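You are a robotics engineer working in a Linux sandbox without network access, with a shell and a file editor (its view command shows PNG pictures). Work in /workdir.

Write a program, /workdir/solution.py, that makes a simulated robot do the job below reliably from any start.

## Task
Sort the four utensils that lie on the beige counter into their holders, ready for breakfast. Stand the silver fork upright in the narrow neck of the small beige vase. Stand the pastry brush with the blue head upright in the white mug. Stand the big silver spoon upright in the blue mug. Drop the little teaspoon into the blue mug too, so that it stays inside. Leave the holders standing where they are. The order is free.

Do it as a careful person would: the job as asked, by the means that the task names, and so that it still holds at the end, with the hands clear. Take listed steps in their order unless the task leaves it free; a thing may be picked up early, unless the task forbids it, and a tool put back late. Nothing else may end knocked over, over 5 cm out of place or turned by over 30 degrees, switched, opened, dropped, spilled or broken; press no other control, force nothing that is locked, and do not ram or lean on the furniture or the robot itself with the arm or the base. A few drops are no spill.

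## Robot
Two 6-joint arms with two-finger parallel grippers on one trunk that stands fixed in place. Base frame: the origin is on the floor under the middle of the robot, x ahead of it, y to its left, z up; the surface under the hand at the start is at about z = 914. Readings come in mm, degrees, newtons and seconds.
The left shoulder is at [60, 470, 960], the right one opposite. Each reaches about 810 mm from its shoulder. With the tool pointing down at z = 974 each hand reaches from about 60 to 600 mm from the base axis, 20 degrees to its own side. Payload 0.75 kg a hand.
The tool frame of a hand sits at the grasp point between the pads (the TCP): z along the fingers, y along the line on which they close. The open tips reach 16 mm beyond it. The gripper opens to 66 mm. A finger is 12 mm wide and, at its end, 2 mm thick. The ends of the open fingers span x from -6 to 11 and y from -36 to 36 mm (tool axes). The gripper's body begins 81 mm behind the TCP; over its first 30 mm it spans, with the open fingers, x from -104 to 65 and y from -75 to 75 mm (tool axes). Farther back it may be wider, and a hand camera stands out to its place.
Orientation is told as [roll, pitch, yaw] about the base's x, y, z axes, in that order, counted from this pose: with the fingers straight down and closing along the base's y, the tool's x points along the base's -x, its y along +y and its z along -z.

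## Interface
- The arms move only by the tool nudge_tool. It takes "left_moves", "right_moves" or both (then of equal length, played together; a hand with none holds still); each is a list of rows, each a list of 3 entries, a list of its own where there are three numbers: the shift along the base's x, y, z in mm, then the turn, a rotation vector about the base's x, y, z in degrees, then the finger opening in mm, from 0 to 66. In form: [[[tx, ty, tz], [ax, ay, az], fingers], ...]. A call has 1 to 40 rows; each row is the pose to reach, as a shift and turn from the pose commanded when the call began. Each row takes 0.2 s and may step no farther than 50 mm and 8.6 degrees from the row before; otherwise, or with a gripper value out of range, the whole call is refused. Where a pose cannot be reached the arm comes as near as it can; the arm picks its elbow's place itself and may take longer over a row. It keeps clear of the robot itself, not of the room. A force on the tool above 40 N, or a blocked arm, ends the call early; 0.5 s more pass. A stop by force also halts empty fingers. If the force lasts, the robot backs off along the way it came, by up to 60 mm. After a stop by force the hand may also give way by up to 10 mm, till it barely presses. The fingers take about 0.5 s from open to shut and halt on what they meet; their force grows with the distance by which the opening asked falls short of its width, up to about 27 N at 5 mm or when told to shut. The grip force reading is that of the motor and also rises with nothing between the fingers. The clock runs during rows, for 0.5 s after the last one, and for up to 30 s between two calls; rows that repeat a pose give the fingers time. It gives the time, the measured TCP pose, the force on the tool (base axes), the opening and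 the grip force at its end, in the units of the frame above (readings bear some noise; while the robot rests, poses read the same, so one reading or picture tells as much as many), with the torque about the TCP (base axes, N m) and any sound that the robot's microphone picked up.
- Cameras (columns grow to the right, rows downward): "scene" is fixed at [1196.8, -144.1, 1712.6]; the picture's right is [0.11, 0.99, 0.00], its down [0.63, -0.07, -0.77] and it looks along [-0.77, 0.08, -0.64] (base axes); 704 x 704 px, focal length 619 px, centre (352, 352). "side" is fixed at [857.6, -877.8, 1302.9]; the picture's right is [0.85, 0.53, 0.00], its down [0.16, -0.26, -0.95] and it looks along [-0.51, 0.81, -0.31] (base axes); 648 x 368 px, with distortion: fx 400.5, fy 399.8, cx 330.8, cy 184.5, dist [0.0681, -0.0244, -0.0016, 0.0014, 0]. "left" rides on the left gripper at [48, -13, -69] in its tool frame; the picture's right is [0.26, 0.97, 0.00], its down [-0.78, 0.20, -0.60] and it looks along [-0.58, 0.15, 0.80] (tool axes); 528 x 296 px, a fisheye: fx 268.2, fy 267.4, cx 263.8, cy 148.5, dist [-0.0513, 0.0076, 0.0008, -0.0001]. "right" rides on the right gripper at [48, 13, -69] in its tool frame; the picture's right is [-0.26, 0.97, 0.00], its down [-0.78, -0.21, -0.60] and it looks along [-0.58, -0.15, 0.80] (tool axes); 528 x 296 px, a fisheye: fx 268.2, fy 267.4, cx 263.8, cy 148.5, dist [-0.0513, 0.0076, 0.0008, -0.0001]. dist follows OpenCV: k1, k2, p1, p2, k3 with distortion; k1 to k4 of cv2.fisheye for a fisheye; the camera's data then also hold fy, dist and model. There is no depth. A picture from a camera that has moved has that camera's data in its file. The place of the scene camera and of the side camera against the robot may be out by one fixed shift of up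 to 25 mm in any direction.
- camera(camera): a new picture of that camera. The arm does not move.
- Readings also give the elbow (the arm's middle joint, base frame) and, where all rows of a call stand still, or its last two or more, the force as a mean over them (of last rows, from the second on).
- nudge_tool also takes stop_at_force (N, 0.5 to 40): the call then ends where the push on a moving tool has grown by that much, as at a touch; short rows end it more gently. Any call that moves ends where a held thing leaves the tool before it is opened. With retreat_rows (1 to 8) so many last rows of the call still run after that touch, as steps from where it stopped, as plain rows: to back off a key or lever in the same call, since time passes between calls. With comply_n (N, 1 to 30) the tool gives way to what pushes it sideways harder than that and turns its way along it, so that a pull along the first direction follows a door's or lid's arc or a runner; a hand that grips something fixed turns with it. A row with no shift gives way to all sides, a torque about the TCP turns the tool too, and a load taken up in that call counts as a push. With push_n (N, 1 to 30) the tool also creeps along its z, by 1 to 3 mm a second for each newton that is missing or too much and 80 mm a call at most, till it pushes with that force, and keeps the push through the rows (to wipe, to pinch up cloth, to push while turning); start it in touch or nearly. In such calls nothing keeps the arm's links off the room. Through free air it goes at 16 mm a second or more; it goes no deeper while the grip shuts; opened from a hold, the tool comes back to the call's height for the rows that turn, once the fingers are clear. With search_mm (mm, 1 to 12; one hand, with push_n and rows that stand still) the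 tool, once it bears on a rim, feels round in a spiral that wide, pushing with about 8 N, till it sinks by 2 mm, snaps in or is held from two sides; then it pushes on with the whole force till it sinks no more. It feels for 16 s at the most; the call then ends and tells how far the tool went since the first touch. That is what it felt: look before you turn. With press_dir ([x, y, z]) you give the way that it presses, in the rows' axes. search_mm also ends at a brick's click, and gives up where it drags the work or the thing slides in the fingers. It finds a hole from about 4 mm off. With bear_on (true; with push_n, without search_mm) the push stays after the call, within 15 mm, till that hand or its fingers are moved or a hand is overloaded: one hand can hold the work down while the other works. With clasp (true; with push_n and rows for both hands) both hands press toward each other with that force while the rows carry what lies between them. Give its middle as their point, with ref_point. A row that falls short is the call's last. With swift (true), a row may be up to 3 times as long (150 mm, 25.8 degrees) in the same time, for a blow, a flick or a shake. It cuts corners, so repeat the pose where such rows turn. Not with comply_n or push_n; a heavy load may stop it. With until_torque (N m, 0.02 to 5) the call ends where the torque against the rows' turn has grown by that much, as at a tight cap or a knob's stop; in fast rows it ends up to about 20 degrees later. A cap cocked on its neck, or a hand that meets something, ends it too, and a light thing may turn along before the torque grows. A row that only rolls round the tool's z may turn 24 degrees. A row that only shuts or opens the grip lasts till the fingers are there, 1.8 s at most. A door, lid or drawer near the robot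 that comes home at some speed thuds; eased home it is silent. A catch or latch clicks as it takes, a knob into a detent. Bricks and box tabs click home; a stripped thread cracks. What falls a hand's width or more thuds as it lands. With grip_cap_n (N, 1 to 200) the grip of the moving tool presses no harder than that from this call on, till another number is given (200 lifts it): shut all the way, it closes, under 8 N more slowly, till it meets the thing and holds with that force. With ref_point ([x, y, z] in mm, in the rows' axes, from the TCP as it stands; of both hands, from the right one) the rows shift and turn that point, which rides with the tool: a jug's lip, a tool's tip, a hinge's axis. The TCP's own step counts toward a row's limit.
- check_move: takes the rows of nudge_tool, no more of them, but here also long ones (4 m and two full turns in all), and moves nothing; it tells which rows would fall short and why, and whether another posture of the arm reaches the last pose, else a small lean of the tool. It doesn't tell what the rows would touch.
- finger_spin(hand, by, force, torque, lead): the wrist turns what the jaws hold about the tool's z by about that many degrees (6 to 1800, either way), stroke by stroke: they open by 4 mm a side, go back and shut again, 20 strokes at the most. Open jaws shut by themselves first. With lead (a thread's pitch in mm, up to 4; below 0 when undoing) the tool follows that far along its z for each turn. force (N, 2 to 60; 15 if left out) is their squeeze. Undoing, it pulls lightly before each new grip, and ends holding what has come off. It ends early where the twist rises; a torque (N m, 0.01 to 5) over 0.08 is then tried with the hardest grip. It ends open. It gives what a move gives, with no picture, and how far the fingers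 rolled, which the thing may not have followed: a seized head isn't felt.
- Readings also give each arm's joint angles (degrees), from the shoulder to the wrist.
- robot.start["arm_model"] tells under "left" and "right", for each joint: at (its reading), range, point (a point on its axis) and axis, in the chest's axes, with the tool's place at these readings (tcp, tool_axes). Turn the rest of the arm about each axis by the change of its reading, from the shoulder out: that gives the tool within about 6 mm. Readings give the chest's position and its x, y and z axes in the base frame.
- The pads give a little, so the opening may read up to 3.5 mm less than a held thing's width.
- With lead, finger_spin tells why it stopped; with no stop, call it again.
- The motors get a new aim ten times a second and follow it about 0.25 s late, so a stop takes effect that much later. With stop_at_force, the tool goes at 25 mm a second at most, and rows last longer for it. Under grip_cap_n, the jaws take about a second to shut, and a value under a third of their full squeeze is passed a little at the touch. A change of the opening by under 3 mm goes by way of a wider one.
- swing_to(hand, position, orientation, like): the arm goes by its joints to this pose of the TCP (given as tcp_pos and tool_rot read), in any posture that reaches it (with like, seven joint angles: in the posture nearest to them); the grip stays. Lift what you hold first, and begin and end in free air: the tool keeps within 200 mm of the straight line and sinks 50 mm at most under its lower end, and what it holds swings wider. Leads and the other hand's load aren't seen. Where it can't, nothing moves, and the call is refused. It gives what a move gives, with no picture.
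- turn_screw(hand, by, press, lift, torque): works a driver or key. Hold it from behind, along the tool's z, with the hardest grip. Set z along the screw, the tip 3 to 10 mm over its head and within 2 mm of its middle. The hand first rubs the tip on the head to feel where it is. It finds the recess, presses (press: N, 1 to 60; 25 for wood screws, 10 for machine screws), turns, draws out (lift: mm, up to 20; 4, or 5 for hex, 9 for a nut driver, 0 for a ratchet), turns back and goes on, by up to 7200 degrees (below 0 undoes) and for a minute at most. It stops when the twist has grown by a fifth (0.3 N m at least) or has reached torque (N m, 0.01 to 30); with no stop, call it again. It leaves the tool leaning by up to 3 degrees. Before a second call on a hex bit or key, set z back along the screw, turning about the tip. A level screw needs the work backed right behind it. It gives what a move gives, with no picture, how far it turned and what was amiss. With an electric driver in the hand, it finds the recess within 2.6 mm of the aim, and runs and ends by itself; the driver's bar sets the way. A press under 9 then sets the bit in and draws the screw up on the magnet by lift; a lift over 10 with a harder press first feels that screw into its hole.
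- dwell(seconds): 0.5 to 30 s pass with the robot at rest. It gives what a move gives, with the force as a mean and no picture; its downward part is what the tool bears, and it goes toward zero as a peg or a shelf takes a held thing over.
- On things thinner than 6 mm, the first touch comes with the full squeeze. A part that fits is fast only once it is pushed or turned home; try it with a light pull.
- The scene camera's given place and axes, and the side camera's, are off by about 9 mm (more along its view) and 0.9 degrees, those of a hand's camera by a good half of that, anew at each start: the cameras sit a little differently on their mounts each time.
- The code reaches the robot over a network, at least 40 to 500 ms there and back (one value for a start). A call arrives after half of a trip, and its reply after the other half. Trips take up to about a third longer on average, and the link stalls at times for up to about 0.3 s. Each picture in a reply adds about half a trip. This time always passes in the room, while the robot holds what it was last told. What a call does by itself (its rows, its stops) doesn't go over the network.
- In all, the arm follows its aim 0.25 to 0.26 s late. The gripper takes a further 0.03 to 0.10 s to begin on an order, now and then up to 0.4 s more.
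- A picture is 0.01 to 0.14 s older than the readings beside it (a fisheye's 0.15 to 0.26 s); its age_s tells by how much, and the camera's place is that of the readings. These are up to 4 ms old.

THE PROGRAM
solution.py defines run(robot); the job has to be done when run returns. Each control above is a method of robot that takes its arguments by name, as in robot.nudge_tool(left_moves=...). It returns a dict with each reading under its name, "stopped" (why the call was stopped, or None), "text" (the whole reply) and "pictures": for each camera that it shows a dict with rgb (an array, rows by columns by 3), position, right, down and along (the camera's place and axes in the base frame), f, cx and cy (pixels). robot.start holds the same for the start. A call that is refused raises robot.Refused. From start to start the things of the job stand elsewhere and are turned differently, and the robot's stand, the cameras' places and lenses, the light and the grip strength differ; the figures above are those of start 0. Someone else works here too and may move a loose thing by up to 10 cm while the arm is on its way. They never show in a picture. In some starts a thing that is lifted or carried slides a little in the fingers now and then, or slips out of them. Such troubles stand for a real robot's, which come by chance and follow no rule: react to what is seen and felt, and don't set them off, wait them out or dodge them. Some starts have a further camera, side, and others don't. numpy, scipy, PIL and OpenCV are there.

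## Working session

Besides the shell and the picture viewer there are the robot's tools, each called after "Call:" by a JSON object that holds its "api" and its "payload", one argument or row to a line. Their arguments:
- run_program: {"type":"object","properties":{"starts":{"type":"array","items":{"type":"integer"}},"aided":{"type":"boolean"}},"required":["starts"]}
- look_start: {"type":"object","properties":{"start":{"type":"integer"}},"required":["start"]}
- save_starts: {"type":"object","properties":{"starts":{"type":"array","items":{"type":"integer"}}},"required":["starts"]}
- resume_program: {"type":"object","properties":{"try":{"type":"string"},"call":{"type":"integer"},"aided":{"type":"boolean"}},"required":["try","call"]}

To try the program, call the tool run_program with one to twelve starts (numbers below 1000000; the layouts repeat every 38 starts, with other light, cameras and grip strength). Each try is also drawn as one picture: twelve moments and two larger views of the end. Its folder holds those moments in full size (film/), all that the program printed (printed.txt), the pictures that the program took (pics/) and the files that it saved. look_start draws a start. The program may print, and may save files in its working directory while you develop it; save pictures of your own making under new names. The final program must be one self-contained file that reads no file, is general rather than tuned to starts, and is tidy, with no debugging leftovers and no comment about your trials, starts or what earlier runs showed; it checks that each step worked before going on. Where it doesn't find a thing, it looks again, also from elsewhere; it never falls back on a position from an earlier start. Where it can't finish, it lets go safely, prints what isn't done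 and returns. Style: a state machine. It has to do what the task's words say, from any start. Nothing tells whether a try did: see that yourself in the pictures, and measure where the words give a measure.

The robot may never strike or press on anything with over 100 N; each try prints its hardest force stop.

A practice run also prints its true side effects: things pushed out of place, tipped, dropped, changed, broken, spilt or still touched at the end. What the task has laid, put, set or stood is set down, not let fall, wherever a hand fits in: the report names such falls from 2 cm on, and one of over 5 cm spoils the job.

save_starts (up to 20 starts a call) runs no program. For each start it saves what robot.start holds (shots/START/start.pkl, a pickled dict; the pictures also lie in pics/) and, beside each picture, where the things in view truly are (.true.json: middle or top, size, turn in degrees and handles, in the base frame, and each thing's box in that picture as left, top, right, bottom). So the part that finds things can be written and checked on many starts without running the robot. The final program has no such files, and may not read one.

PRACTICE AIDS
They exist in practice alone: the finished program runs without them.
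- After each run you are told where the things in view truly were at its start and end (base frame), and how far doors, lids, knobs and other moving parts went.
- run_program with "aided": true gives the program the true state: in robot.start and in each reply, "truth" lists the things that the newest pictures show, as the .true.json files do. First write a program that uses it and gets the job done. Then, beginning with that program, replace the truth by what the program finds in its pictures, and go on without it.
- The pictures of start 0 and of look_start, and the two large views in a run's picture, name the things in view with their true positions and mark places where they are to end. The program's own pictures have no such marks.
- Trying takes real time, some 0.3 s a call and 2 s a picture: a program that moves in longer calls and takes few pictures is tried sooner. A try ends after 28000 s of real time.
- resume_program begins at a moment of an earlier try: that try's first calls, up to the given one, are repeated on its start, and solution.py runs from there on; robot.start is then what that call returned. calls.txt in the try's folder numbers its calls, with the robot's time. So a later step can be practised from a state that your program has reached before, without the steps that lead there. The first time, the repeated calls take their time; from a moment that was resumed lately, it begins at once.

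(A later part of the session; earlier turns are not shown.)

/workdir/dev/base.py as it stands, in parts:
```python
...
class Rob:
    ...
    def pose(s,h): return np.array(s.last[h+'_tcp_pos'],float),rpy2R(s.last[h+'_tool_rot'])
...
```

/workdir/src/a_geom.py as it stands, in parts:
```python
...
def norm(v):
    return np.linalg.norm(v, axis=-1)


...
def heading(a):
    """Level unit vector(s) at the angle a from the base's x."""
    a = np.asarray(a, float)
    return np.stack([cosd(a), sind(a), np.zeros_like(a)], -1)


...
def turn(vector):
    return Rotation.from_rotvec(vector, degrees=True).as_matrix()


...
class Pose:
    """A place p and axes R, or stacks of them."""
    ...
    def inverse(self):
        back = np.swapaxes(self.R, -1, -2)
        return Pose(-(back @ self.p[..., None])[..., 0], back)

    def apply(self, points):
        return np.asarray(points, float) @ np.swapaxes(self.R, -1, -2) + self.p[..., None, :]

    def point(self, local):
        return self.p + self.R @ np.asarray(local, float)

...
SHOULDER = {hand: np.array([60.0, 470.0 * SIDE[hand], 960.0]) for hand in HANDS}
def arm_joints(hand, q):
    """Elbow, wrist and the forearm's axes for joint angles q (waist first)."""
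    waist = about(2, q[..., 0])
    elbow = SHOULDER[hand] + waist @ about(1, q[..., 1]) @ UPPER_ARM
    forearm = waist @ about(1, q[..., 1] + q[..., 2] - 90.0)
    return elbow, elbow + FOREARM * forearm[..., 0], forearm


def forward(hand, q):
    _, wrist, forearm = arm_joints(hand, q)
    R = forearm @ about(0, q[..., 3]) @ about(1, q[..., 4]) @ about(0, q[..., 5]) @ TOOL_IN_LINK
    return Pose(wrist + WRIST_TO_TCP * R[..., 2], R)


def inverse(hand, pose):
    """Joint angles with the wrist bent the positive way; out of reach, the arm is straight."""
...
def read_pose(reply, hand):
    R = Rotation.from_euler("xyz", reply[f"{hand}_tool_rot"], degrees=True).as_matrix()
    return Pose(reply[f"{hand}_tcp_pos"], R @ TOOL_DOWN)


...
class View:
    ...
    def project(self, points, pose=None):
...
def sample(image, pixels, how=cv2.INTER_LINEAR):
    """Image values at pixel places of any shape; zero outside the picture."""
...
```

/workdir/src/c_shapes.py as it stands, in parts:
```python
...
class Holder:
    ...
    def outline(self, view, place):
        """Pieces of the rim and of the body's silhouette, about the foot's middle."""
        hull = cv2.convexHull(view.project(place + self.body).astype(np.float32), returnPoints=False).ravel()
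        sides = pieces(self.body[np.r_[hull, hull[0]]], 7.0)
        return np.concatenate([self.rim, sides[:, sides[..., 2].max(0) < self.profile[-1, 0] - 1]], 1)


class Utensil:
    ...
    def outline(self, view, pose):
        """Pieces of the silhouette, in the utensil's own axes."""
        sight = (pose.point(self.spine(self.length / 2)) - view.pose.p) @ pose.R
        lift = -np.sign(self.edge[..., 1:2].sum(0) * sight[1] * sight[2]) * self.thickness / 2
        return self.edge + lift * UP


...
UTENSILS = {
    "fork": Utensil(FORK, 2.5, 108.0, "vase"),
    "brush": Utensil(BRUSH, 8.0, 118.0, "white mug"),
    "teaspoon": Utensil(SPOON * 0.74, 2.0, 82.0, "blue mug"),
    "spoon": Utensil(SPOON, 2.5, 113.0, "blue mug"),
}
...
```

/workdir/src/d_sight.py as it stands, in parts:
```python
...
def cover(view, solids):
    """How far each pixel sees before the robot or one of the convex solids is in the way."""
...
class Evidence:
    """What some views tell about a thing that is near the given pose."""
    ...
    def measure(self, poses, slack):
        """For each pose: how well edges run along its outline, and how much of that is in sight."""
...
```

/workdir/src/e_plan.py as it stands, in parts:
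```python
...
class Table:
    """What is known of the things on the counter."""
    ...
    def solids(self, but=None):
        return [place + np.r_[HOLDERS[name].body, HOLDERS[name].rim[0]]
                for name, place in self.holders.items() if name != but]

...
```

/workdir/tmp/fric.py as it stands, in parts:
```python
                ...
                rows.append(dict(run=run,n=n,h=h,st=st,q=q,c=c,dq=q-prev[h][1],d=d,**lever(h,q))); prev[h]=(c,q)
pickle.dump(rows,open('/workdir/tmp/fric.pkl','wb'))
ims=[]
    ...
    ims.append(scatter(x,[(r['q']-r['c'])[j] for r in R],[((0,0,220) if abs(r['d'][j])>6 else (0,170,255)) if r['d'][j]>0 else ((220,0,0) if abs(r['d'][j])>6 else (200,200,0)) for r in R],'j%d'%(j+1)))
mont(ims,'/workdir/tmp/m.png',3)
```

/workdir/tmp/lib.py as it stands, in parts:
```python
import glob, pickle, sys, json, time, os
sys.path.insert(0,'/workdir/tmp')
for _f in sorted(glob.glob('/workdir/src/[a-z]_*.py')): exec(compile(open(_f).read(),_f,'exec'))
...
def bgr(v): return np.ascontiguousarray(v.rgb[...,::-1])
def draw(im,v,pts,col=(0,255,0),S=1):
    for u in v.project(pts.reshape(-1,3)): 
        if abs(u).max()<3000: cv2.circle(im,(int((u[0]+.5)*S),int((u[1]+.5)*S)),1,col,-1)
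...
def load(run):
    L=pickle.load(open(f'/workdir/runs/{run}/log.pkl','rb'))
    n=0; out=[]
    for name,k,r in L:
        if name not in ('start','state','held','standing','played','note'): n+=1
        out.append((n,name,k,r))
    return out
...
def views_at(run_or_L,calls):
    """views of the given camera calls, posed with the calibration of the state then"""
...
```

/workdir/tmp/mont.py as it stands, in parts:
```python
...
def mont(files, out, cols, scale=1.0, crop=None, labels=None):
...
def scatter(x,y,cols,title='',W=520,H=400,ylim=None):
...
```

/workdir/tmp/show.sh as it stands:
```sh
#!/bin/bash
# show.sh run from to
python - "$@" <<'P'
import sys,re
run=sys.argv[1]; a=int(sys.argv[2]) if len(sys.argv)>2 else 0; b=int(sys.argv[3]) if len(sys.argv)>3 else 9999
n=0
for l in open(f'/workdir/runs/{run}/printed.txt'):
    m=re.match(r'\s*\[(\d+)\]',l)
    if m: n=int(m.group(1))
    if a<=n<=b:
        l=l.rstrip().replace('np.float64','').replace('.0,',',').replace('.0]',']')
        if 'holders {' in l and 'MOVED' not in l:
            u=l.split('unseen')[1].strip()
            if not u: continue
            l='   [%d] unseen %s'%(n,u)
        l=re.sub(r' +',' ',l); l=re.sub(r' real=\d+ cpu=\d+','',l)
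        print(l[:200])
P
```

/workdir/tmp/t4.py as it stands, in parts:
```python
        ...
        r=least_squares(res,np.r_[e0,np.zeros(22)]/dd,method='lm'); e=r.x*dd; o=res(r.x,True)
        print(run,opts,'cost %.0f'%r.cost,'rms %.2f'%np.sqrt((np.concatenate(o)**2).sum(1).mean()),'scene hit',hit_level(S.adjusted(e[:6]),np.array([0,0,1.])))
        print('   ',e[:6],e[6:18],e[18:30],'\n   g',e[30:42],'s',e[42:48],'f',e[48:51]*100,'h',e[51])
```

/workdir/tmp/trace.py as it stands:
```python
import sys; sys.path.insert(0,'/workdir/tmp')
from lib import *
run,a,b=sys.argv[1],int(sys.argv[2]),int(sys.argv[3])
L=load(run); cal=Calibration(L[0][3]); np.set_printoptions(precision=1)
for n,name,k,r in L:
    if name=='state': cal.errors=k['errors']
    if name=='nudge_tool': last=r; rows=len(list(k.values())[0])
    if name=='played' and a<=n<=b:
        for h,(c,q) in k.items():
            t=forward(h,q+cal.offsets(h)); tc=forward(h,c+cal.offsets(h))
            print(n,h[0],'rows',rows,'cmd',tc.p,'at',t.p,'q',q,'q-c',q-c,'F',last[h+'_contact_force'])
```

```bash
cd /workdir && cat > tmp/fric2.py <<'E'
import sys; sys.path.insert(0,'/workdir/tmp')
from lib import *
from mont import scatter
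rows=pickle.load(open('/workdir/tmp/fric.pkl','rb'))
bad=lambda r: (r['run']=='005_start12' and r['n']>178)
rows=[r for r in rows if not bad(r) and forward(r['h'],r['q']).p[2]>940]
keys=sorted({(r['run'],r['h']) for r in rows})
Q=np.array([r['q'] for r in rows]); D=np.array([r['d'] for r in rows]); DQ=np.array([r['dq'] for r in rows])
K=np.array([keys.index((r['run'],r['h'])) for r in rows]); C=[forward(r['h'],r['c']) for r in rows]; C=Pose([c.p for c in C],[c.R for c in C])
left=np.array([r['h']=='left' for r in rows])
use=(abs(D)>0.5)&(DQ*np.sign(D)>0.3); S=np.sign(D)
T=[np.zeros((len(rows),1))]+[np.array([r['t%d'%j] for r in rows]) for j in range(2,7)]
def err(off):
    off=off.reshape(-1,6)[K]; P=Pose(C.p+off[:,:3],C.R@turn(off[:,3:]))
    return Q-np.where(left[:,None],inverse('left',P),inverse('right',P))
def feats(j):
    t=T[j].sum(1) if j else 0*Q[:,0]
    return np.c_[t,-S[:,j],-S[:,j]*abs(t)]
def resid(off,show=False):
    E=err(off); out=[]; R=np.zeros_like(E)
    for j in range(6):
        F=feats(j); u=use[:,j]; w=np.linalg.lstsq(F[u],E[u,j],rcond=None)[0]; R[:,j]=E[:,j]-F@w; out.append(R[u,j])
        if show: print('j%d'%(j+1),w,'n',u.sum(),'rms %.2f'%R[u,j].std(),[ '%.2f'%R[u&(K==k)&(S[:,j]==s),j].mean() for k in range(len(keys)) for s in (1,-1)])
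    if show: return E,R
    return np.r_[np.concatenate(out),off*np.tile([.05]*3+[.3]*3,len(keys))]
x=least_squares(resid,np.zeros(6*len(keys)),loss='soft_l1',f_scale=0.3).x
for k,o in zip(keys,x.reshape(-1,6)): print(k,o)
E,R=resid(x,True); ims=[]
for j in range(6):
    u=use[:,j]; t=T[j].sum(1) if j else Q[:,0]
    ims.append(scatter(t[u],E[u,j],[((0,0,220) if abs(d)>6 else (0,170,255)) if d>0 else ((220,0,0) if abs(d)>6 else (200,200,0)) for d in D[u,j]],'j%d'%(j+1)))
mont(ims,'/workdir/tmp/m.png',3)
E
python tmp/fric2.py
```

```text
('005_start0', 'left') [-0.88  0.1   3.31 -0.06 -0.73  0.02]
('005_start0', 'right') [-0.49 -0.51  3.27 -0.02 -0.72 -0.02]
('005_start1', 'left') [-1.84  2.82  6.58  0.94 -0.62  0.03]
('005_start1', 'right') [-0.85 -0.14  3.17 -0.02 -0.71  0.02]
('005_start12', 'left') [-1.11  0.24  2.7  -0.06 -0.59 -0.05]
('005_start12', 'right') [-0.71  1.17  7.54  0.49  0.44 -0.12]
('005_start3', 'left') [-1.53  3.2   6.89  0.94 -0.54 -0.03]
('005_start3', 'right') [-0.96 -0.05  3.2  -0.08 -0.7   0.02]
j1 [0.   0.14 0.  ] n 210 rms 0.19 ['-0.01', '-0.01', '0.09', '-0.01', '-0.00', '0.06', '0.04', '0.00', '0.08', '-0.03', '-0.23', '-0.23', '-0.03', '0.00', '-0.07', '0.02']
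j2 [1.2  0.47 0.5 ] n 325 rms 0.34 ['-0.04', '0.24', '-0.04', '-0.06', '0.06', '-0.06', '-0.06', '0.01', '0.17', '-0.11', '-0.01', '-0.35', '-0.04', '0.16', '-0.04', '0.08']
j3 [ 0.61  0.91 -0.84] n 368 rms 0.43 ['0.02', '-0.07', '-0.03', '-0.08', '-0.02', '0.00', '0.04', '-0.07', '0.14', '0.01', '-0.05', '0.37', '0.06', '-0.11', '-0.05', '0.01']
j4 [3.98 0.09 1.84] n 273 rms 0.32 ['-0.02', '0.00', '0.02', '0.04', '0.05', '-0.01', '0.00', '-0.01', '0.12', '0.08', '-0.18', '-0.09', '0.12', '-0.05', '-0.07', '0.03']
j5 [ 2.52  0.25 -2.37] n 344 rms 0.34 ['-0.05', '-0.02', '0.06', '0.03', '0.05', '0.01', '0.04', '-0.03', '-0.10', '0.01', '-0.09', '-0.12', '-0.02', '0.03', '-0.08', '-0.02']
j6 [-0.13  0.19 -0.14] n 324 rms 0.30 ['-0.01', '0.01', '-0.04', '0.05', '0.03', '-0.05', '-0.04', '0.06', '0.05', '-0.09', '0.09', '-0.06', '0.04', '-0.04', '-0.09', '0.07']
```

View /workdir/tmp/m.png

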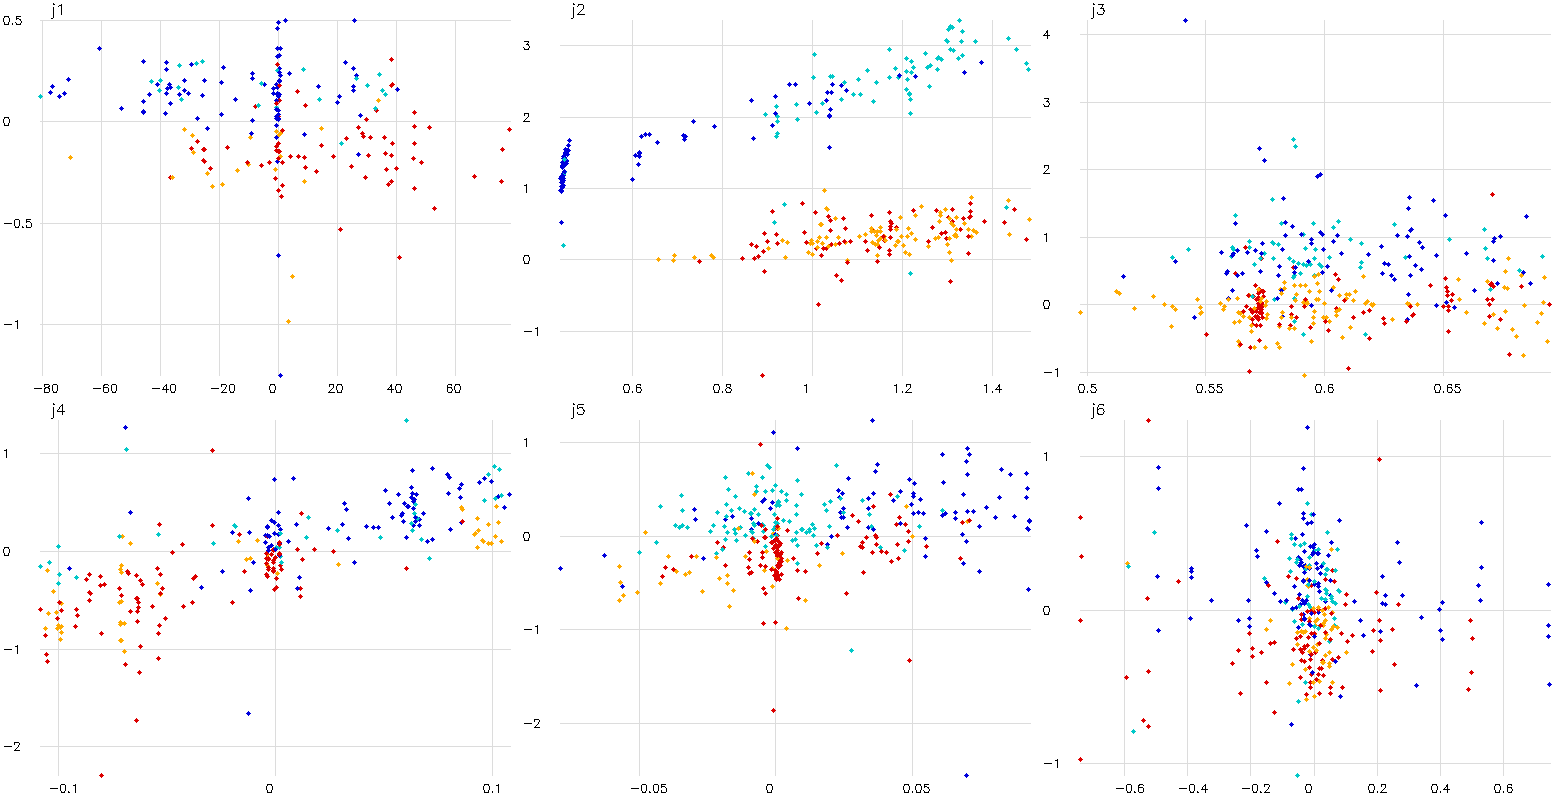

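```bash
cd /workdir && tmp/show.sh 005_start12 22 176 | grep -v "found vase" | cut -c1-170 | head -130; python tmp/trace.py 005_start12 40 75
```

```text
 [22] found timer q=0.61 seen=5.8 at [708.2 111. ]
 [22] found blue mug q=0.66 seen=5.9 at [384.5 82.8]
 [22] found white mug q=0.58 seen=6.2 at [416.6 -34.3]
 [22] found fork q=0.65 seen=3.4 at [ 496.9 -367. -84. ] up 1 | vs truth dc [8.9 8. 0.2] z [915.5 935. ]/[914, 936] tilt 0 yaw -85.0 (0,-84)
 [22] found brush q=0.78 seen=4.7 at [ 399.5 -194.4 26.2] up 1 | vs truth dc [ 6.5 6.6 -1.2] z [918. 919.5]/[914, 925] tilt 0 yaw 25.0 (0,26)
 [22] found teaspoon q=0.69 seen=4.2 at [ 481.3 305.7 -142.5] up 1 | vs truth dc [-0.7 5.7 0.2] z [915.1 927.2]/[914, 928] tilt 0 yaw -144.0 (0,-142)
 [22] found spoon q=0.75 seen=5.4 at [503.1 170.7 1. ] up 1 | vs truth dc [2.1 6.6 0.7] z [915.5 931.8]/[914, 932] tilt 0 yaw 0.0 (0,1)
[22] t=49 CHOOSE None None None
 plan fork Pick(cost=(0.06885199723137664), hand='right', option=array([108., 20., 0., 180.]))
[22] t=49 APPROACH fork right [108. 20. 0. 180.]
 [23] glide r vias 0 to [ 3. 15. 82. 20. 85. -95.] err [-5.7 -2.9 0.3]
 calib ties 13
 [25] found fork q=0.64 seen=1.7 at [ 496.4 -364.6 -83.3] up 1 | vs truth dc [ 8.4 10.4 0.2] z [915.5 935. ]/[914, 936] tilt 0 yaw -85.0 (0,-83)
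[25] t=83 GRASP fork right [108. 20. 0. 180.]
 [26] reach r [ 494.2 -377.4 975.7] err [3. 1.7 4.9] 0.6 F [3.5, -0.2, 5.4] w 46.0
 [27] reach r [ 497.8 -376.6 958.7] err [-0.9 1.6 0.3] 0.6 F [4, -0.2, 6.4] w 46.0
 [30] reach r [ 495.8 -374.7 944.7] err [-0.3 -0.7 -0.7] 0.1 F [4.1, -0.1, 6] w 46.0
 [32] reach r [ 495.8 -374.7 928.7] err [ 2.1 -1. 4.7] 0.6 F [9.3, -2, 21.9] w 46.9
 [33] STOPPED stopped in row 1 (right hand): the force on the tool passed its limit at 40 N (the readings are from after the stop); the commanded pose is now the measured
Interrupted in grasp: stopped in row 1 (right hand): the force on the tool passed its limit at 40 N (the readings are from after the stop); the commanded pose is now the 
[33] t=97 RECOVER fork right [108. 20. 0. 180.]
 [34] grip l 46 -> 45.8
 [35] grip r 46 -> 45.5
 [36] reach r [ 488.7 -377.6 993.5] err [ -0.9 1. -11.6] 1.7 F [-2.3, -0.1, -9.6] w 45.6
[36] t=103 CHOOSE fork right [108. 20. 0. 180.]
 plan fork Pick(cost=(0.06068280965906946), hand='right', option=array([108., 10., 0., 0.]))
[36] t=103 APPROACH fork right [108. 10. 0. 0.]
 [38] glide r vias 0 to [ 8. 14. 81. 10. 84. 92.] err [-1.6 -1.5 -6.9]
 calib ties 14
 [40] found fork q=0.65 seen=1.8 at [ 496. -366.3 -84.5] up 1 | vs truth dc [10. 7.7 0.2] z [915.5 935. ]/[914, 936] tilt 0 yaw -85.0 (0,-84)
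[40] t=110 GRASP fork right [108. 10. 0. 0.]
 [41] reach r [ 493.4 -378.3 975.6] err [ 0.8 -0. 13.7] 1.6 F [9.7, 1.9, 6] w 45.6
 [43] reach r [ 497.1 -377.5 958.6] err [-2. 0.2 -3.7] 0.6 F [-16.6, -3.3, -4.3] w 45.6
 [47] reach r [ 497.5 -377.4 944.6] err [ 0.7 0.3 -1.4] 0.3 F [-3.9, -0.3, 2] w 45.6
 [48] reach r [ 497.5 -377.4 928.6] err [-0. 0.1 2.4] 0.2 F [8.3, 0.9, 11.3] w 46.0
 [49] grip r 0 -> 5.6
 [50] reach r [ 497.5 -377.4 960.6] err [ -2.9 -0.8 -15.6] 1.9 F [-8.4, -0.8, -7.9] w 5.7
 [51] reach r [ 485.3 -380. 1010.6] err [ 2.3 1.2 -4.8] 1.0 F [-2.7, 0.5, -8.9] w 5.7
[51] t=128 ROUTE fork right [108. 10. 0. 0.]
[51] t=128 CARRY fork right [76.9 0. ]
 [53] glide r vias 0 to [ 36. 36. 40. 55. 50. -56.] err [ 1.4 -2. 0.2]
[53] t=136 WATCH fork right [76.9 0. ]
 [54] glide l vias 0 to [-31. 17. 53. -26. 86. 18.] err [-1.8 3.6 -3.7]
[54] t=140 AIM fork right [76.9 0. ]
 [57] held q=0.45 seen=1.9 foot moved [-1.3 -0.7 -9.2] tcp-in-utensil [104.8 -0.4 17.4] w=5.7 | vs truth dc [ 4. 11.7 2.6] z [1080.2 1275.1]/[1077, 1273] tilt 80 yaw 72.0
 [59] reach r [ 522. 19. 1135.8] err [ 1.2 -0.5 -1.3] 0.5 F [17.2, 14, 0.9] w 5.7
[59] t=146 LOWER fork right [76.9 0. ]
 [62] reach r [ 522. 19. 1117.8] err [-1.1 -1.7 5.1] 0.3 F [-0.1, 1.3, -1.2] w 5.7
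 [65] held q=0.42 seen=2.1 foot moved [1.2 0.2 0.3] tcp-in-utensil [106. -0.7 17.6] w=5.7 | vs truth dc [ 3.6 10.7 0.9] z [1015.9 1211.9]/[1015, 1211] tilt 86 yaw 67.0 (8
 [68] reach r [ 522.6 18.5 1092. ] err [-0.6 0.3 -3.9] 0.5 F [-18.4, -12.6, -3.5] w 5.7
 [70] reach r [ 522.6 18.5 1058. ] err [ 0.2 -0.8 -1.2] 0.5 F [0.3, 1.6, 3.4] w 5.7
 [73] held q=0.32 seen=1.9 foot moved [-11.9 -1.6 23.4] tcp-in-utensil [101.8 -1.2 25.9] w=5.7 | vs truth dc [ 6.8 18.3 6.5] z [ 956.8 1150.2]/[948, 1145] tilt 86 yaw 63.
 [76] reach r [ 520.6 10.5 1029.7] err [0.8 0.8 1.2] 0.6 F [-0.7, 0.5, 2.1] w 5.7
[76] t=165 RELEASE fork right [76.9 0. ]
 [77] grip r 46 -> 46.2
 [79] reach r [ 510.3 -36.4 1041.4] err [ 0.4 -1.2 0.6] 0.3 F [14.3, 10.7, -2.1] w 46.2
[79] t=171 VERIFY fork right [76.9 0. ]
 [82] standing fork q=0.39 seen=3.4 lean 26 az 66 | vs truth dc [2.7 9.9 1.9] z [ 923.6 1100.5]/[917, 1102] tilt 63 yaw 66.0 (58,64)
[82] t=171 CHOOSE fork right [76.9 0. ]
 plan brush Pick(cost=(0.0625), hand='right', option=array([118., 0., 0., 0.]))
[82] t=171 APPROACH brush right [118. 0. 0. 0.]
 [83] glide l vias 0 to [ 0. -19. 91. 0. 108. 0.] err [-0.7 -0.6 -4.8]
 [84] glide r vias 1 to [39. 16. 78. 0. 86. 12.] err [ 0.4 -1.3 10.5]
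 calib ties 15
 [86] found brush q=0.75 seen=1.4 at [ 395.8 -193.1 25.6] up 1 | vs truth dc [ 2.8 7.9 -1.2] z [918. 919.5]/[914, 925] tilt 0 yaw 25.0 (0,26)
[86] t=183 GRASP brush right [118. 0. 0. 0.]
 [87] reach r [ 406.4 -189. 975. ] err [-1.4 -2.1 -0. ] 0.5 F [3.7, 1.4, 7.1] w 46.2
 [88] reach r [ 409.4 -186.7 958. ] err [-0.4 0.2 -0.8] 0.3 F [3.8, 3.2, 5.5] w 46.2
 [92] reach r [ 411.2 -185.7 944. ] err [-1.6 -0.6 -1.4] 0.2 F [-3.9, -2.4, 2.5] w 46.2
 [93] reach r [ 411.2 -185.7 928. ] err [1.4 0.5 1.7] 0.4 F [-1.2, 0.2, 6] w 46.1
 [94] grip r 0 -> 20.5
 [95] reach r [ 411.2 -185.7 960. ] err [ -1.4 -1. -16. ] 1.9 F [-5.6, -4.9, -7.5] w 20.5
 [96] reach r [ 401.5 -193.6 1010. ] err [ 0.8 1.6 -3.6] 0.6 F [2.5, 0.8, -6.9] w 20.5
[96] t=203 ROUTE brush right [118. 0. 0. 0.]
[96] t=203 CARRY brush right [111. -10.]
 [97] glide r vias 2 to [ 26. 27. 70. 101. 87. -98.] err [0.2 0.3 7.2]
[97] t=211 WATCH brush right [111. -10.]
 [98] glide l vias 1 to [ -19. 36. 61. -106. 91. -78.] err [ 0.1 1.3 -3.8]
[98] t=218 AIM brush right [111. -10.]
 [101] held q=0.65 seen=2.3 foot moved [ 1. 0.6 -0.5] tcp-in-utensil [120.8 -0.9 14.6] w=20.5 | vs truth dc [ 4. 8.2 -2.8] z [1082.5 1286. ]/[1084, 1290] tilt 99 yaw -66.
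 [103] reach r [ 433.8 -72. 1151.3] err [ 0.3 -0.1 0.3] 0.4 F [1.6, 2.1, 4.5] w 19.9
[103] t=224 LOWER brush right [111. -10.]
 [104] reach r [ 433.8 -72. 1133.3] err [-0.2 -0.7 0.6] 0.3 F [1.8, 1.7, 3.3] w 19.9
 [107] held q=0.61 seen=2.2 foot moved [-4.7 -0.2 0.1] tcp-in-utensil [116. -0.3 15.6] w=19.9 | vs truth dc [ 3.9 7.8 -1.1] z [1021.4 1224.5]/[1022, 1227] tilt 100 yaw -6
 [108] reach r [ 433.3 -72.3 1101.4] err [ 0.2 -0.5 -1.3] 0.3 F [4.2, 2.8, 4.8] w 19.9
 [109] reach r [ 433.3 -72.3 1063.4] err [ 0.2 -0.9 2.2] 0.4 F [3.2, 1.8, 3.8] w 19.9
 [112] held q=0.66 seen=1.9 foot moved [-1. 0.2 0.1] tcp-in-utensil [115. -0.2 15.8] w=19.9 | vs truth dc [ 4.8 7.5 -0.4] z [ 954.2 1157.3]/[954, 1159] tilt 100 yaw -70.0
 [113] reach r [ 433.2 -72.2 1037.3] err [-0.7 0.1 -0.4] 0.4 F [3.3, 2, 4.2] w 19.9
[113] t=234 RELEASE brush right [111. -10.]
 [114] grip r 46 -> 46.2
 [115] reach r [ 450.2 -118.6 1031.4] err [-0.6 0.5 2. ] 0.4 F [5.1, 3.4, 4.5] w 46.2
[115] t=238 VERIFY brush right [111. -10.]
 [118] standing brush q=0.55 seen=3.3 lean 15 az -69 | vs truth dc [ 4.1 10.6 1.6] z [ 924. 1123.4]/[920, 1124] tilt 103 yaw -69.0 (75,-69)
[118] t=238 CHOOSE brush right [111. -10.]
 plan teaspoon Pick(cost=(0.6075953499091058), hand='left', option=array([82., 10., 0., 0.]))
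[118] t=238 APPROACH teaspoon left [82. 10. 0. 0.]
 [119] glide r vias 1 to [ 0. -19. 91. 0. 108. 0.] err [3.1 2. 4. ]
 [121] glide l vias 1 to [-27. 12. 85. 9. 79. 114.] err [-2.8 1.7 2.1]
 calib ties 16
 [123] found teaspoon q=0.70 seen=1.9 at [ 482.4 305.6 -143. ] up 1 | vs truth dc [0.4 5.6 0.2] z [915.1 927.2]/[914, 928] tilt 0 yaw -144.0 (0,-143)
[123] t=259 GRASP teaspoon left [82. 10. 0. 0.]
 [124] reach l [468.7 299.3 975.6] err [-1.4 -0.9 -0.1] 0.3 F [2.2, -1.4, 6.6] w 46.1
 [125] reach l [472.2 297.9 958.6] err [-0.7 -1.3 0.4] 0.6 F [2.8, -1.2, 5.8] w 46.1
 [128] reach l [472.1 297.5 944.6] err [ 0.2 0.4 -1.1] 0.2 F [-1.4, 0.9, 3.7] w 46.1
 [129] reach l [472.1 297.5 928.6] err [1. 0.6 1.5] 0.3 F [4, -1.9, 6.3] w 46.1
 [130] grip l 0 -> 4.5
 [131] reach l [472.1 297.5 960.6] err [ -2.7 3.4 -19.7] 2.1 F [-0.3, 1.8, -8.3] w 4.5
 [132] reach l [ 460.5 302.3 1010.6] err [ 0.3 -1.1 1.8] 0.1 F [5.3, -1.5, -4.3] w 4.5
[132] t=276 ROUTE teaspoon left [82. 10. 0. 0.]
[132] t=276 CARRY teaspoon left [-120.1 10. ]
 [133] glide l vias 1 to [-32. 26. 50. -62. 95. 76.] err [ 0.4 1.5 -2.5]
[133] t=281 WATCH teaspoon left [-120.1 10. ]
 [134] glide r vias 0 to [ 20. 18. 85. 105. 88. 60.] err [-4.2 -3.6 -0.7]
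[134] t=286 AIM teaspoon left [-120.1 10. ]
 [137] held q=0.57 seen=1.7 foot moved [ 4.9 0.7 -2.2] tcp-in-utensil [85.5 1.6 15.2] w=4.5 | vs truth dc [ 4.9 7.3 -1.4] z [1098.8 1233.7]/[1100, 1237] tilt 71 yaw -119.
 [141] reach l [ 374.4 60.5 1141. ] err [-0.9 0. -0.1] 0.2 F [19.9, -12.1, 7.5] w 4.5
[141] t=293 LOWER teaspoon left [-120.1 10. ]
 [142] reach l [ 374.4 60.5 1123. ] err [ 0.1 -0.2 0.3] 0.2 F [18.7, -11.7, 4.4] w 4.4
 [145] held q=0.40 seen=1.9 foot moved [7.9 1.5 0.5] tcp-in-utensil [92.2 2.3 20.8] w=4.4 | vs truth dc [ 2.8 7.2 -10.4] z [1030.3 1163.9]/[1039, 1177] tilt 72 yaw -115.0
 [148] reach l [ 377.7 62. 1096. ] err [ 0. -0.2 0.4] 0.3 F [-5.3, 2.4, 0.5] w 4.4
 [149] reach l [ 377.7 62. 1058. ] err [0.6 0.1 0.1] 0.3 F [-6.3, 3.8, 1] w 4.4
 [152] held q=0.28 seen=1.2 foot moved [-10.8 -11.8 30.2] tcp-in-utensil [94.4 3.4 29.6] w=4.4 | vs truth dc [-10.4 -2.5 -8.9] z [ 963. 1103.]/[972, 1112] tilt 75 yaw -10
 [154] reach l [ 385.3 65.1 1033. ] err [-0.3 -0.3 -0.3] 0.3 F [-15.4, 11.6, -4.1] w 4.4
[154] t=308 RELEASE teaspoon left [-120.1 10. ]
 [155] grip l 46 -> 45.7
 [156] reach l [ 407.9 103.8 1053.8] err [ 0.9 -1.9 -5.7] 0.5 F [-11.9, 6.3, -6.6] w 45.7
[156] t=312 VERIFY teaspoon left [-120.1 10. ]
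 [159] standing teaspoon q=0.36 seen=1.5 lean 25 az 99 | vs truth dc [ 2. 33. 5.9] z [ 924. 1047.4]/[919, 1041] tilt 54 yaw -134.0 (58,107)
[159] t=312 CHOOSE teaspoon left [-120.1 10. ]
 plan spoon Pick(cost=(0.6564106088176566), hand='left', option=array([113., 0., 0., 0.]))
41 r rows 7 cmd [ 493.2 -377.1  986.7] at [ 494.2 -378.3  989.3] q [ 8.6 15.5 83.8  4.9 81.2 93.6] q-c [-0.3  1.3 -2.4  0.2  3.  -0.3] F [9.7, 1.9, 6.0]
42 r rows 7 cmd [ 495.8 -376.4  956.2] at [ 495.8 -377.4  963.1] q [ 8.7 17.3 86.2  5.1 77.7 93.3] q-c [-0.3  0.3 -1.8  0.2  2.6 -0.1] F [-2.4, 0.1, 2.6]
43 r rows 3 cmd [ 497.  -376.4  951.7] at [ 495.1 -377.3  955. ] q [ 8.7 18.5 86.   5.1 78.2 93.1] q-c [-0.2  0.6 -1.5  0.2  2.6 -0.2] F [-16.6, -3.3, -4.3]
46 r rows 3 cmd [ 499.3 -376.7  941.5] at [ 499.1 -377.   948.5] q [ 8.7 18.7 86.9  5.2 75.8 93.1] q-c [-0.2  0.3 -1.8  0.2  2.6  0.1] F [4.6, 0.3, 6.6]
47 r rows 3 cmd [ 497.6 -377.1  937.6] at [ 498.3 -377.1  943.2] q [ 8.7 19.3 87.   5.1 75.9 92.7] q-c [-0.1  0.6 -2.   0.1  2.6 -0.1] F [-3.9, -0.3, 2.0]
48 r rows 6 cmd [ 496.6 -377.5  923.2] at [ 497.5 -377.4  931.1] q [ 8.6 19.7 88.9  5.5 73.4 92.2] q-c [-0.1  0.4 -2.1  0.2  2.8 -0.1] F [8.3, 0.9, 11.3]
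49 r rows 4 cmd [ 496.6 -377.5  923.2] at [ 497.6 -377.5  931. ] q [ 8.5 19.6 89.   5.6 73.3 92.2] q-c [-0.2  0.3 -2.   0.3  2.7 -0.1] F [11.1, 1.5, 14.4]
50 r rows 7 cmd [ 497.3 -377.2  952.5] at [ 494.6 -378.3  945. ] q [ 8.6 19.7 86.2  5.1 78.2 93.1] q-c [-0.2  1.7 -1.1  0.3  2.3 -0.3] F [-8.4, -0.8, -7.9]
51 r rows 10 cmd [ 487.1 -379.  1017.8] at [ 487.6 -378.8 1005.8] q [ 8.6 15.5 80.6  5.  86.8 94.2] q-c [-0.2  3.  -2.   0.4  2.9 -0.6] F [-2.7, 0.5, -8.9]
53 r rows 3 cmd [ 520.4   17.5 1191.2] at [ 523.3   17.8 1185. ] q [ 37.   36.   39.4  47.2  53.  -49. ] q-c [ 0.   1.3 -2.2 -2.7  1.4  3. ] F [-22.0, -16.7, -10.3]
54 l rows 16 cmd [ 440.8  135.3 1171.6] at [ 441.4  137.3 1163.4] q [-32.1  16.5  54.3 -25.7  85.7  17.9] q-c [ 0.2  0.   1.3  0.1 -0.2 -0. ] F [-16.5, 11.1, -11.5]
58 r rows 9 cmd [ 521.7   15.4 1139.1] at [ 527.5   22.2 1114.4] q [ 36.9  34.   59.5  68.8  42.8 -74.5] q-c [ 0.3  2.8 -2.  -3.7  0.1  3.7] F [21.4, 16.5, 2.9]
59 r rows 6 cmd [ 515.7   11.7 1160.5] at [ 523.2   18.4 1134.5] q [ 36.6  32.4  59.6  70.2  43.4 -75.6] q-c [ 0.3  2.7 -1.6 -3.4 -0.4  3.5] F [17.2, 14.0, 0.9]
60 r rows 6 cmd [ 515.3   12.3 1143.9] at [ 521.1   17.5 1122.9] q [ 36.6  32.1  62.6  74.   43.2 -80.6] q-c [ 0.3  2.2 -1.3 -2.9 -0.4  3. ] F [17.7, 12.6, 1.2]
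61 r rows 3 cmd [ 516.4   13.9 1138.9] at [ 520.9   17.3 1122.4] q [ 36.5  32.1  62.6  73.5  43.3 -80.1] q-c [ 0.2  1.6 -1.  -2.9 -0.4  2.9] F [-4.1, -2.4, -4.7]
62 r rows 3 cmd [ 517.6   15.7 1134.4] at [ 520.9   17.2 1122.9] q [ 36.5  32.1  62.6  73.6  43.3 -80.1] q-c [ 0.1  1.  -0.7 -2.7 -0.3  3. ] F [-0.1, 1.3, -1.2]
66 r rows 7 cmd [ 520.2   17.  1103.6] at [ 522.6   17.1 1106.5] q [ 36.5  32.5  65.4  78.3  42.3 -86.5] q-c [ 0.1  0.  -1.3 -2.9 -0.6  3.1] F [4.1, 1.4, 5.6]
67 r rows 6 cmd [ 520.3   18.3 1089.3] at [ 521.8   18.2 1088.8] q [ 36.6  33.3  66.7  79.2  42.5 -87.7] q-c [ 0.1 -0.  -0.5 -2.1 -0.7  2.1] F [-4.0, -2.3, 2.0]
68 r rows 3 cmd [ 521.    18.7 1092.5] at [ 522.    18.8 1088.1] q [ 36.6  33.6  66.3  78.6  42.7 -86.7] q-c [ 0.1  0.1 -0.2 -2.  -0.6  2.1] F [-18.4, -12.6, -3.5]
69 r rows 7 cmd [ 522.2   18.2 1062.6] at [ 523.2   18.6 1065.2] q [ 36.6  34.6  69.3  84.4  42.2 -94.9] q-c [ 0.1 -0.2 -0.7 -2.4 -0.8  2.2] F [2.8, 2.6, 5.4]
70 r rows 3 cmd [ 521.7   18.1 1055.5] at [ 522.9   17.7 1056.8] q [ 36.6  34.8  70.4  85.3  42.  -95.4] q-c [ 0.2 -0.4 -0.2 -1.8 -1.1  1.9] F [0.3, 1.6, 3.4]
74 r rows 7 cmd [ 518.3   11.4 1027.5] at [ 517.5   10.8 1026.4] q [ 36.7  34.8  70.   70.   42.1 -82. ] q-c [ 0.2 -0.4  0.3 -1.7 -0.7  2.2] F [-9.4, -5.8, -0.4]
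75 r rows 3 cmd [ 521.3   11.1 1030.7] at [ 520.4   10.8 1027.2] q [ 36.7  35.   69.3  68.9  41.7 -81.9] q-c [ 0.3 -0.2  0.  -2.7 -0.7  2.7] F [-7.1, -6.6, 1.3]
```

```bash
cd /workdir && cat > tmp/t20.py <<'E'
import sys; sys.path.insert(0,'/workdir/tmp')
from lib import *
ims=[];labs=[]
for a in sys.argv[1:]:
    run,call=a.split(':'); call=int(call); L=load(run)
    cal,views,st=views_at(L,[call-2,call-1,call])
    k=[k for n,name,k,r in L if name=='held' and n==call][0]
    tool,held,found=(Pose(*k[x]) for x in ('tool','held','found')); name=k['name']
    t=Table(holders=st['holders']); sh=UTENSILS[name]
    for v in views:
        ev=Evidence([v],sh.outline,tool@held,t.solids()); im=bgr(v); S=2; im=cv2.resize(im,None,fx=S,fy=S,interpolation=cv2.INTER_CUBIC); txt=''
        for P,col in ((tool@held,(0,255,0)),(tool@found,(0,0,255))):
            a_,s_=ev.measure(Pose(P.p[None],P.R[None]),1.0); txt+=' %.2f/%.2f'%(a_[0]/(s_[0]+1e-3),s_[0])
            pts=P.apply(sh.outline(v,P).mean(0)); vis=sample(cover(v,t.solids()),v.project(pts),cv2.INTER_NEAREST)>norm(pts-v.pose.p)
            draw(im,v,pts[vis],col,S)
        u=(v.project((tool@held).point([100,0,0]))*S).astype(int); x0=int(np.clip(u[0]-250,0,im.shape[1]-500)); y0=int(np.clip(u[1]-200,0,im.shape[0]-400))
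        ims.append(im[y0:y0+400,x0:x0+500]); labs.append(f'{a[4:]} {v.name}{txt}')
mont(ims,'/workdir/tmp/m.png',3,1.0,labels=labs)
E
python tmp/t20.py 005_start0:67 005_start12:73 005_start3:186 005_start12:145
```

```text
(no output)
```

View /workdir/tmp/m.png

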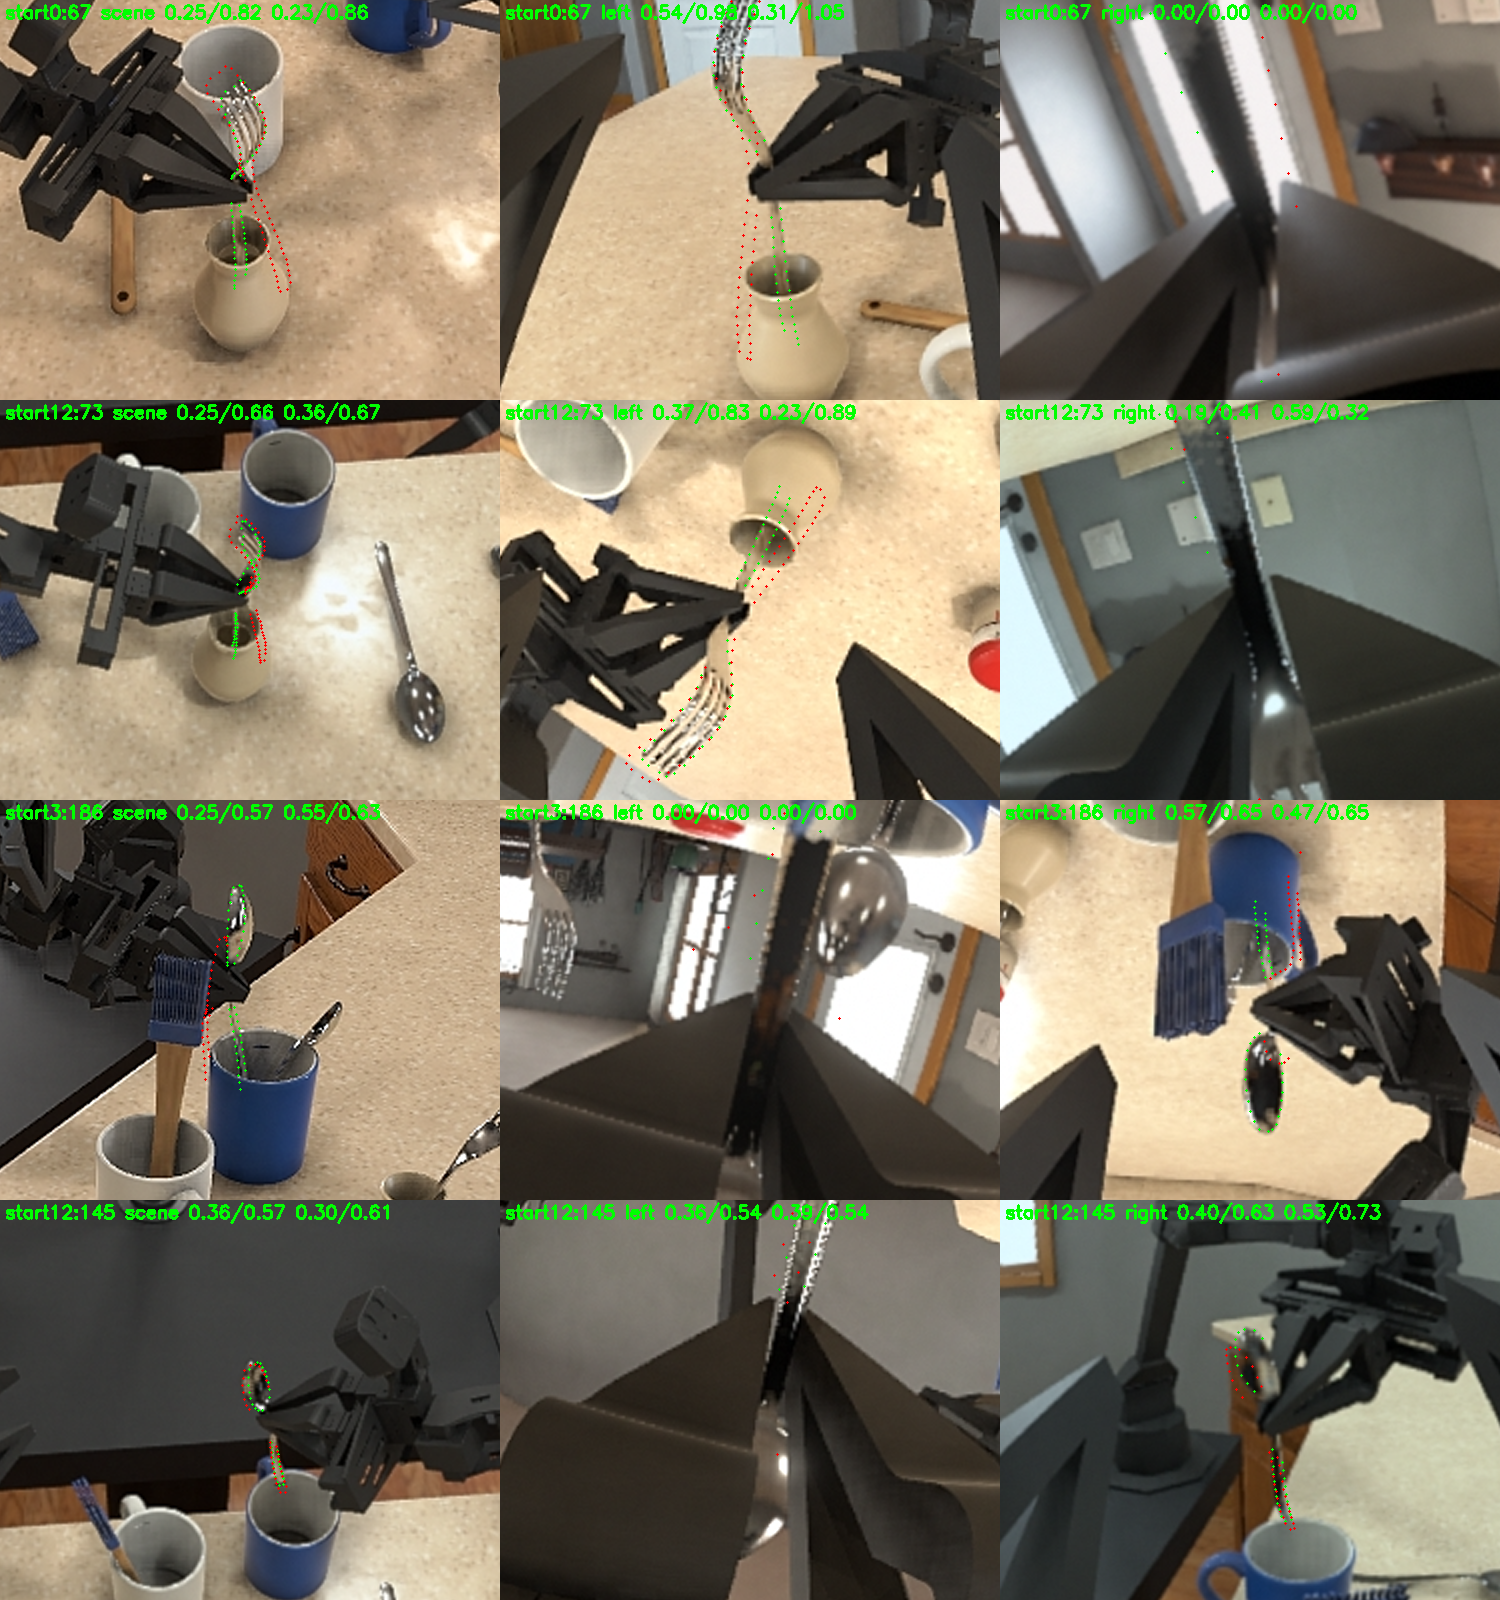

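```bash
cd /workdir && python - <<'E'
import sys; sys.path.insert(0,'/workdir/tmp')
from lib import *
offs={('005_start0','left'):[-0.88,0.1,3.31,-0.06,-0.73,0.02],('005_start1','left'):[-1.84,2.82,6.58,0.94,-0.62,0.03],('005_start3','left'):[-1.53,3.2,6.89,0.94,-0.54,-0.03],('005_start3','right'):[-0.96,-0.05,3.2,-0.08,-0.7,0.02]}
for (run,h),o in offs.items():
    s=load(run)[0][3]; P=read_pose(s,h); o=np.array(o); C=Pose(P.p+o[:3],P.R@turn(o[3:]))
    q=inverse(h,P); e,w,_=arm_joints(h,q); g=w+110*P.R[:,2]
    print(run,h,q,q-inverse(h,C),'t2',sum(norm((p-SHOULDER[h])[:2])*np.sign((p-SHOULDER[h])@heading(q[0])) for p in (e,w,g))/1000)
E
```

```text
005_start0 left [ -0.06 -19.4   90.86   0.1  108.84  -0.12] [ 0.03  0.41  0.32 -0.07 -0.   -0.01] t2 0.439041415960966
005_start1 left [-59.48  14.83  42.71  -0.11 123.1  -59.44] [ 0.05  0.91  0.11 -0.07  0.11 -0.01] t2 0.909343984155081
005_start3 left [-59.52  15.88  40.99  -0.07 123.63 -59.56] [-0.05  0.86  0.24  0.01 -0.02 -0.01] t2 0.9209205670771935
005_start3 right [  0.06 -19.37  90.83  -0.1  108.84   0.22] [ 0.08  0.42  0.29 -0.08 -0.01  0.03] t2 0.43963377989010527
```

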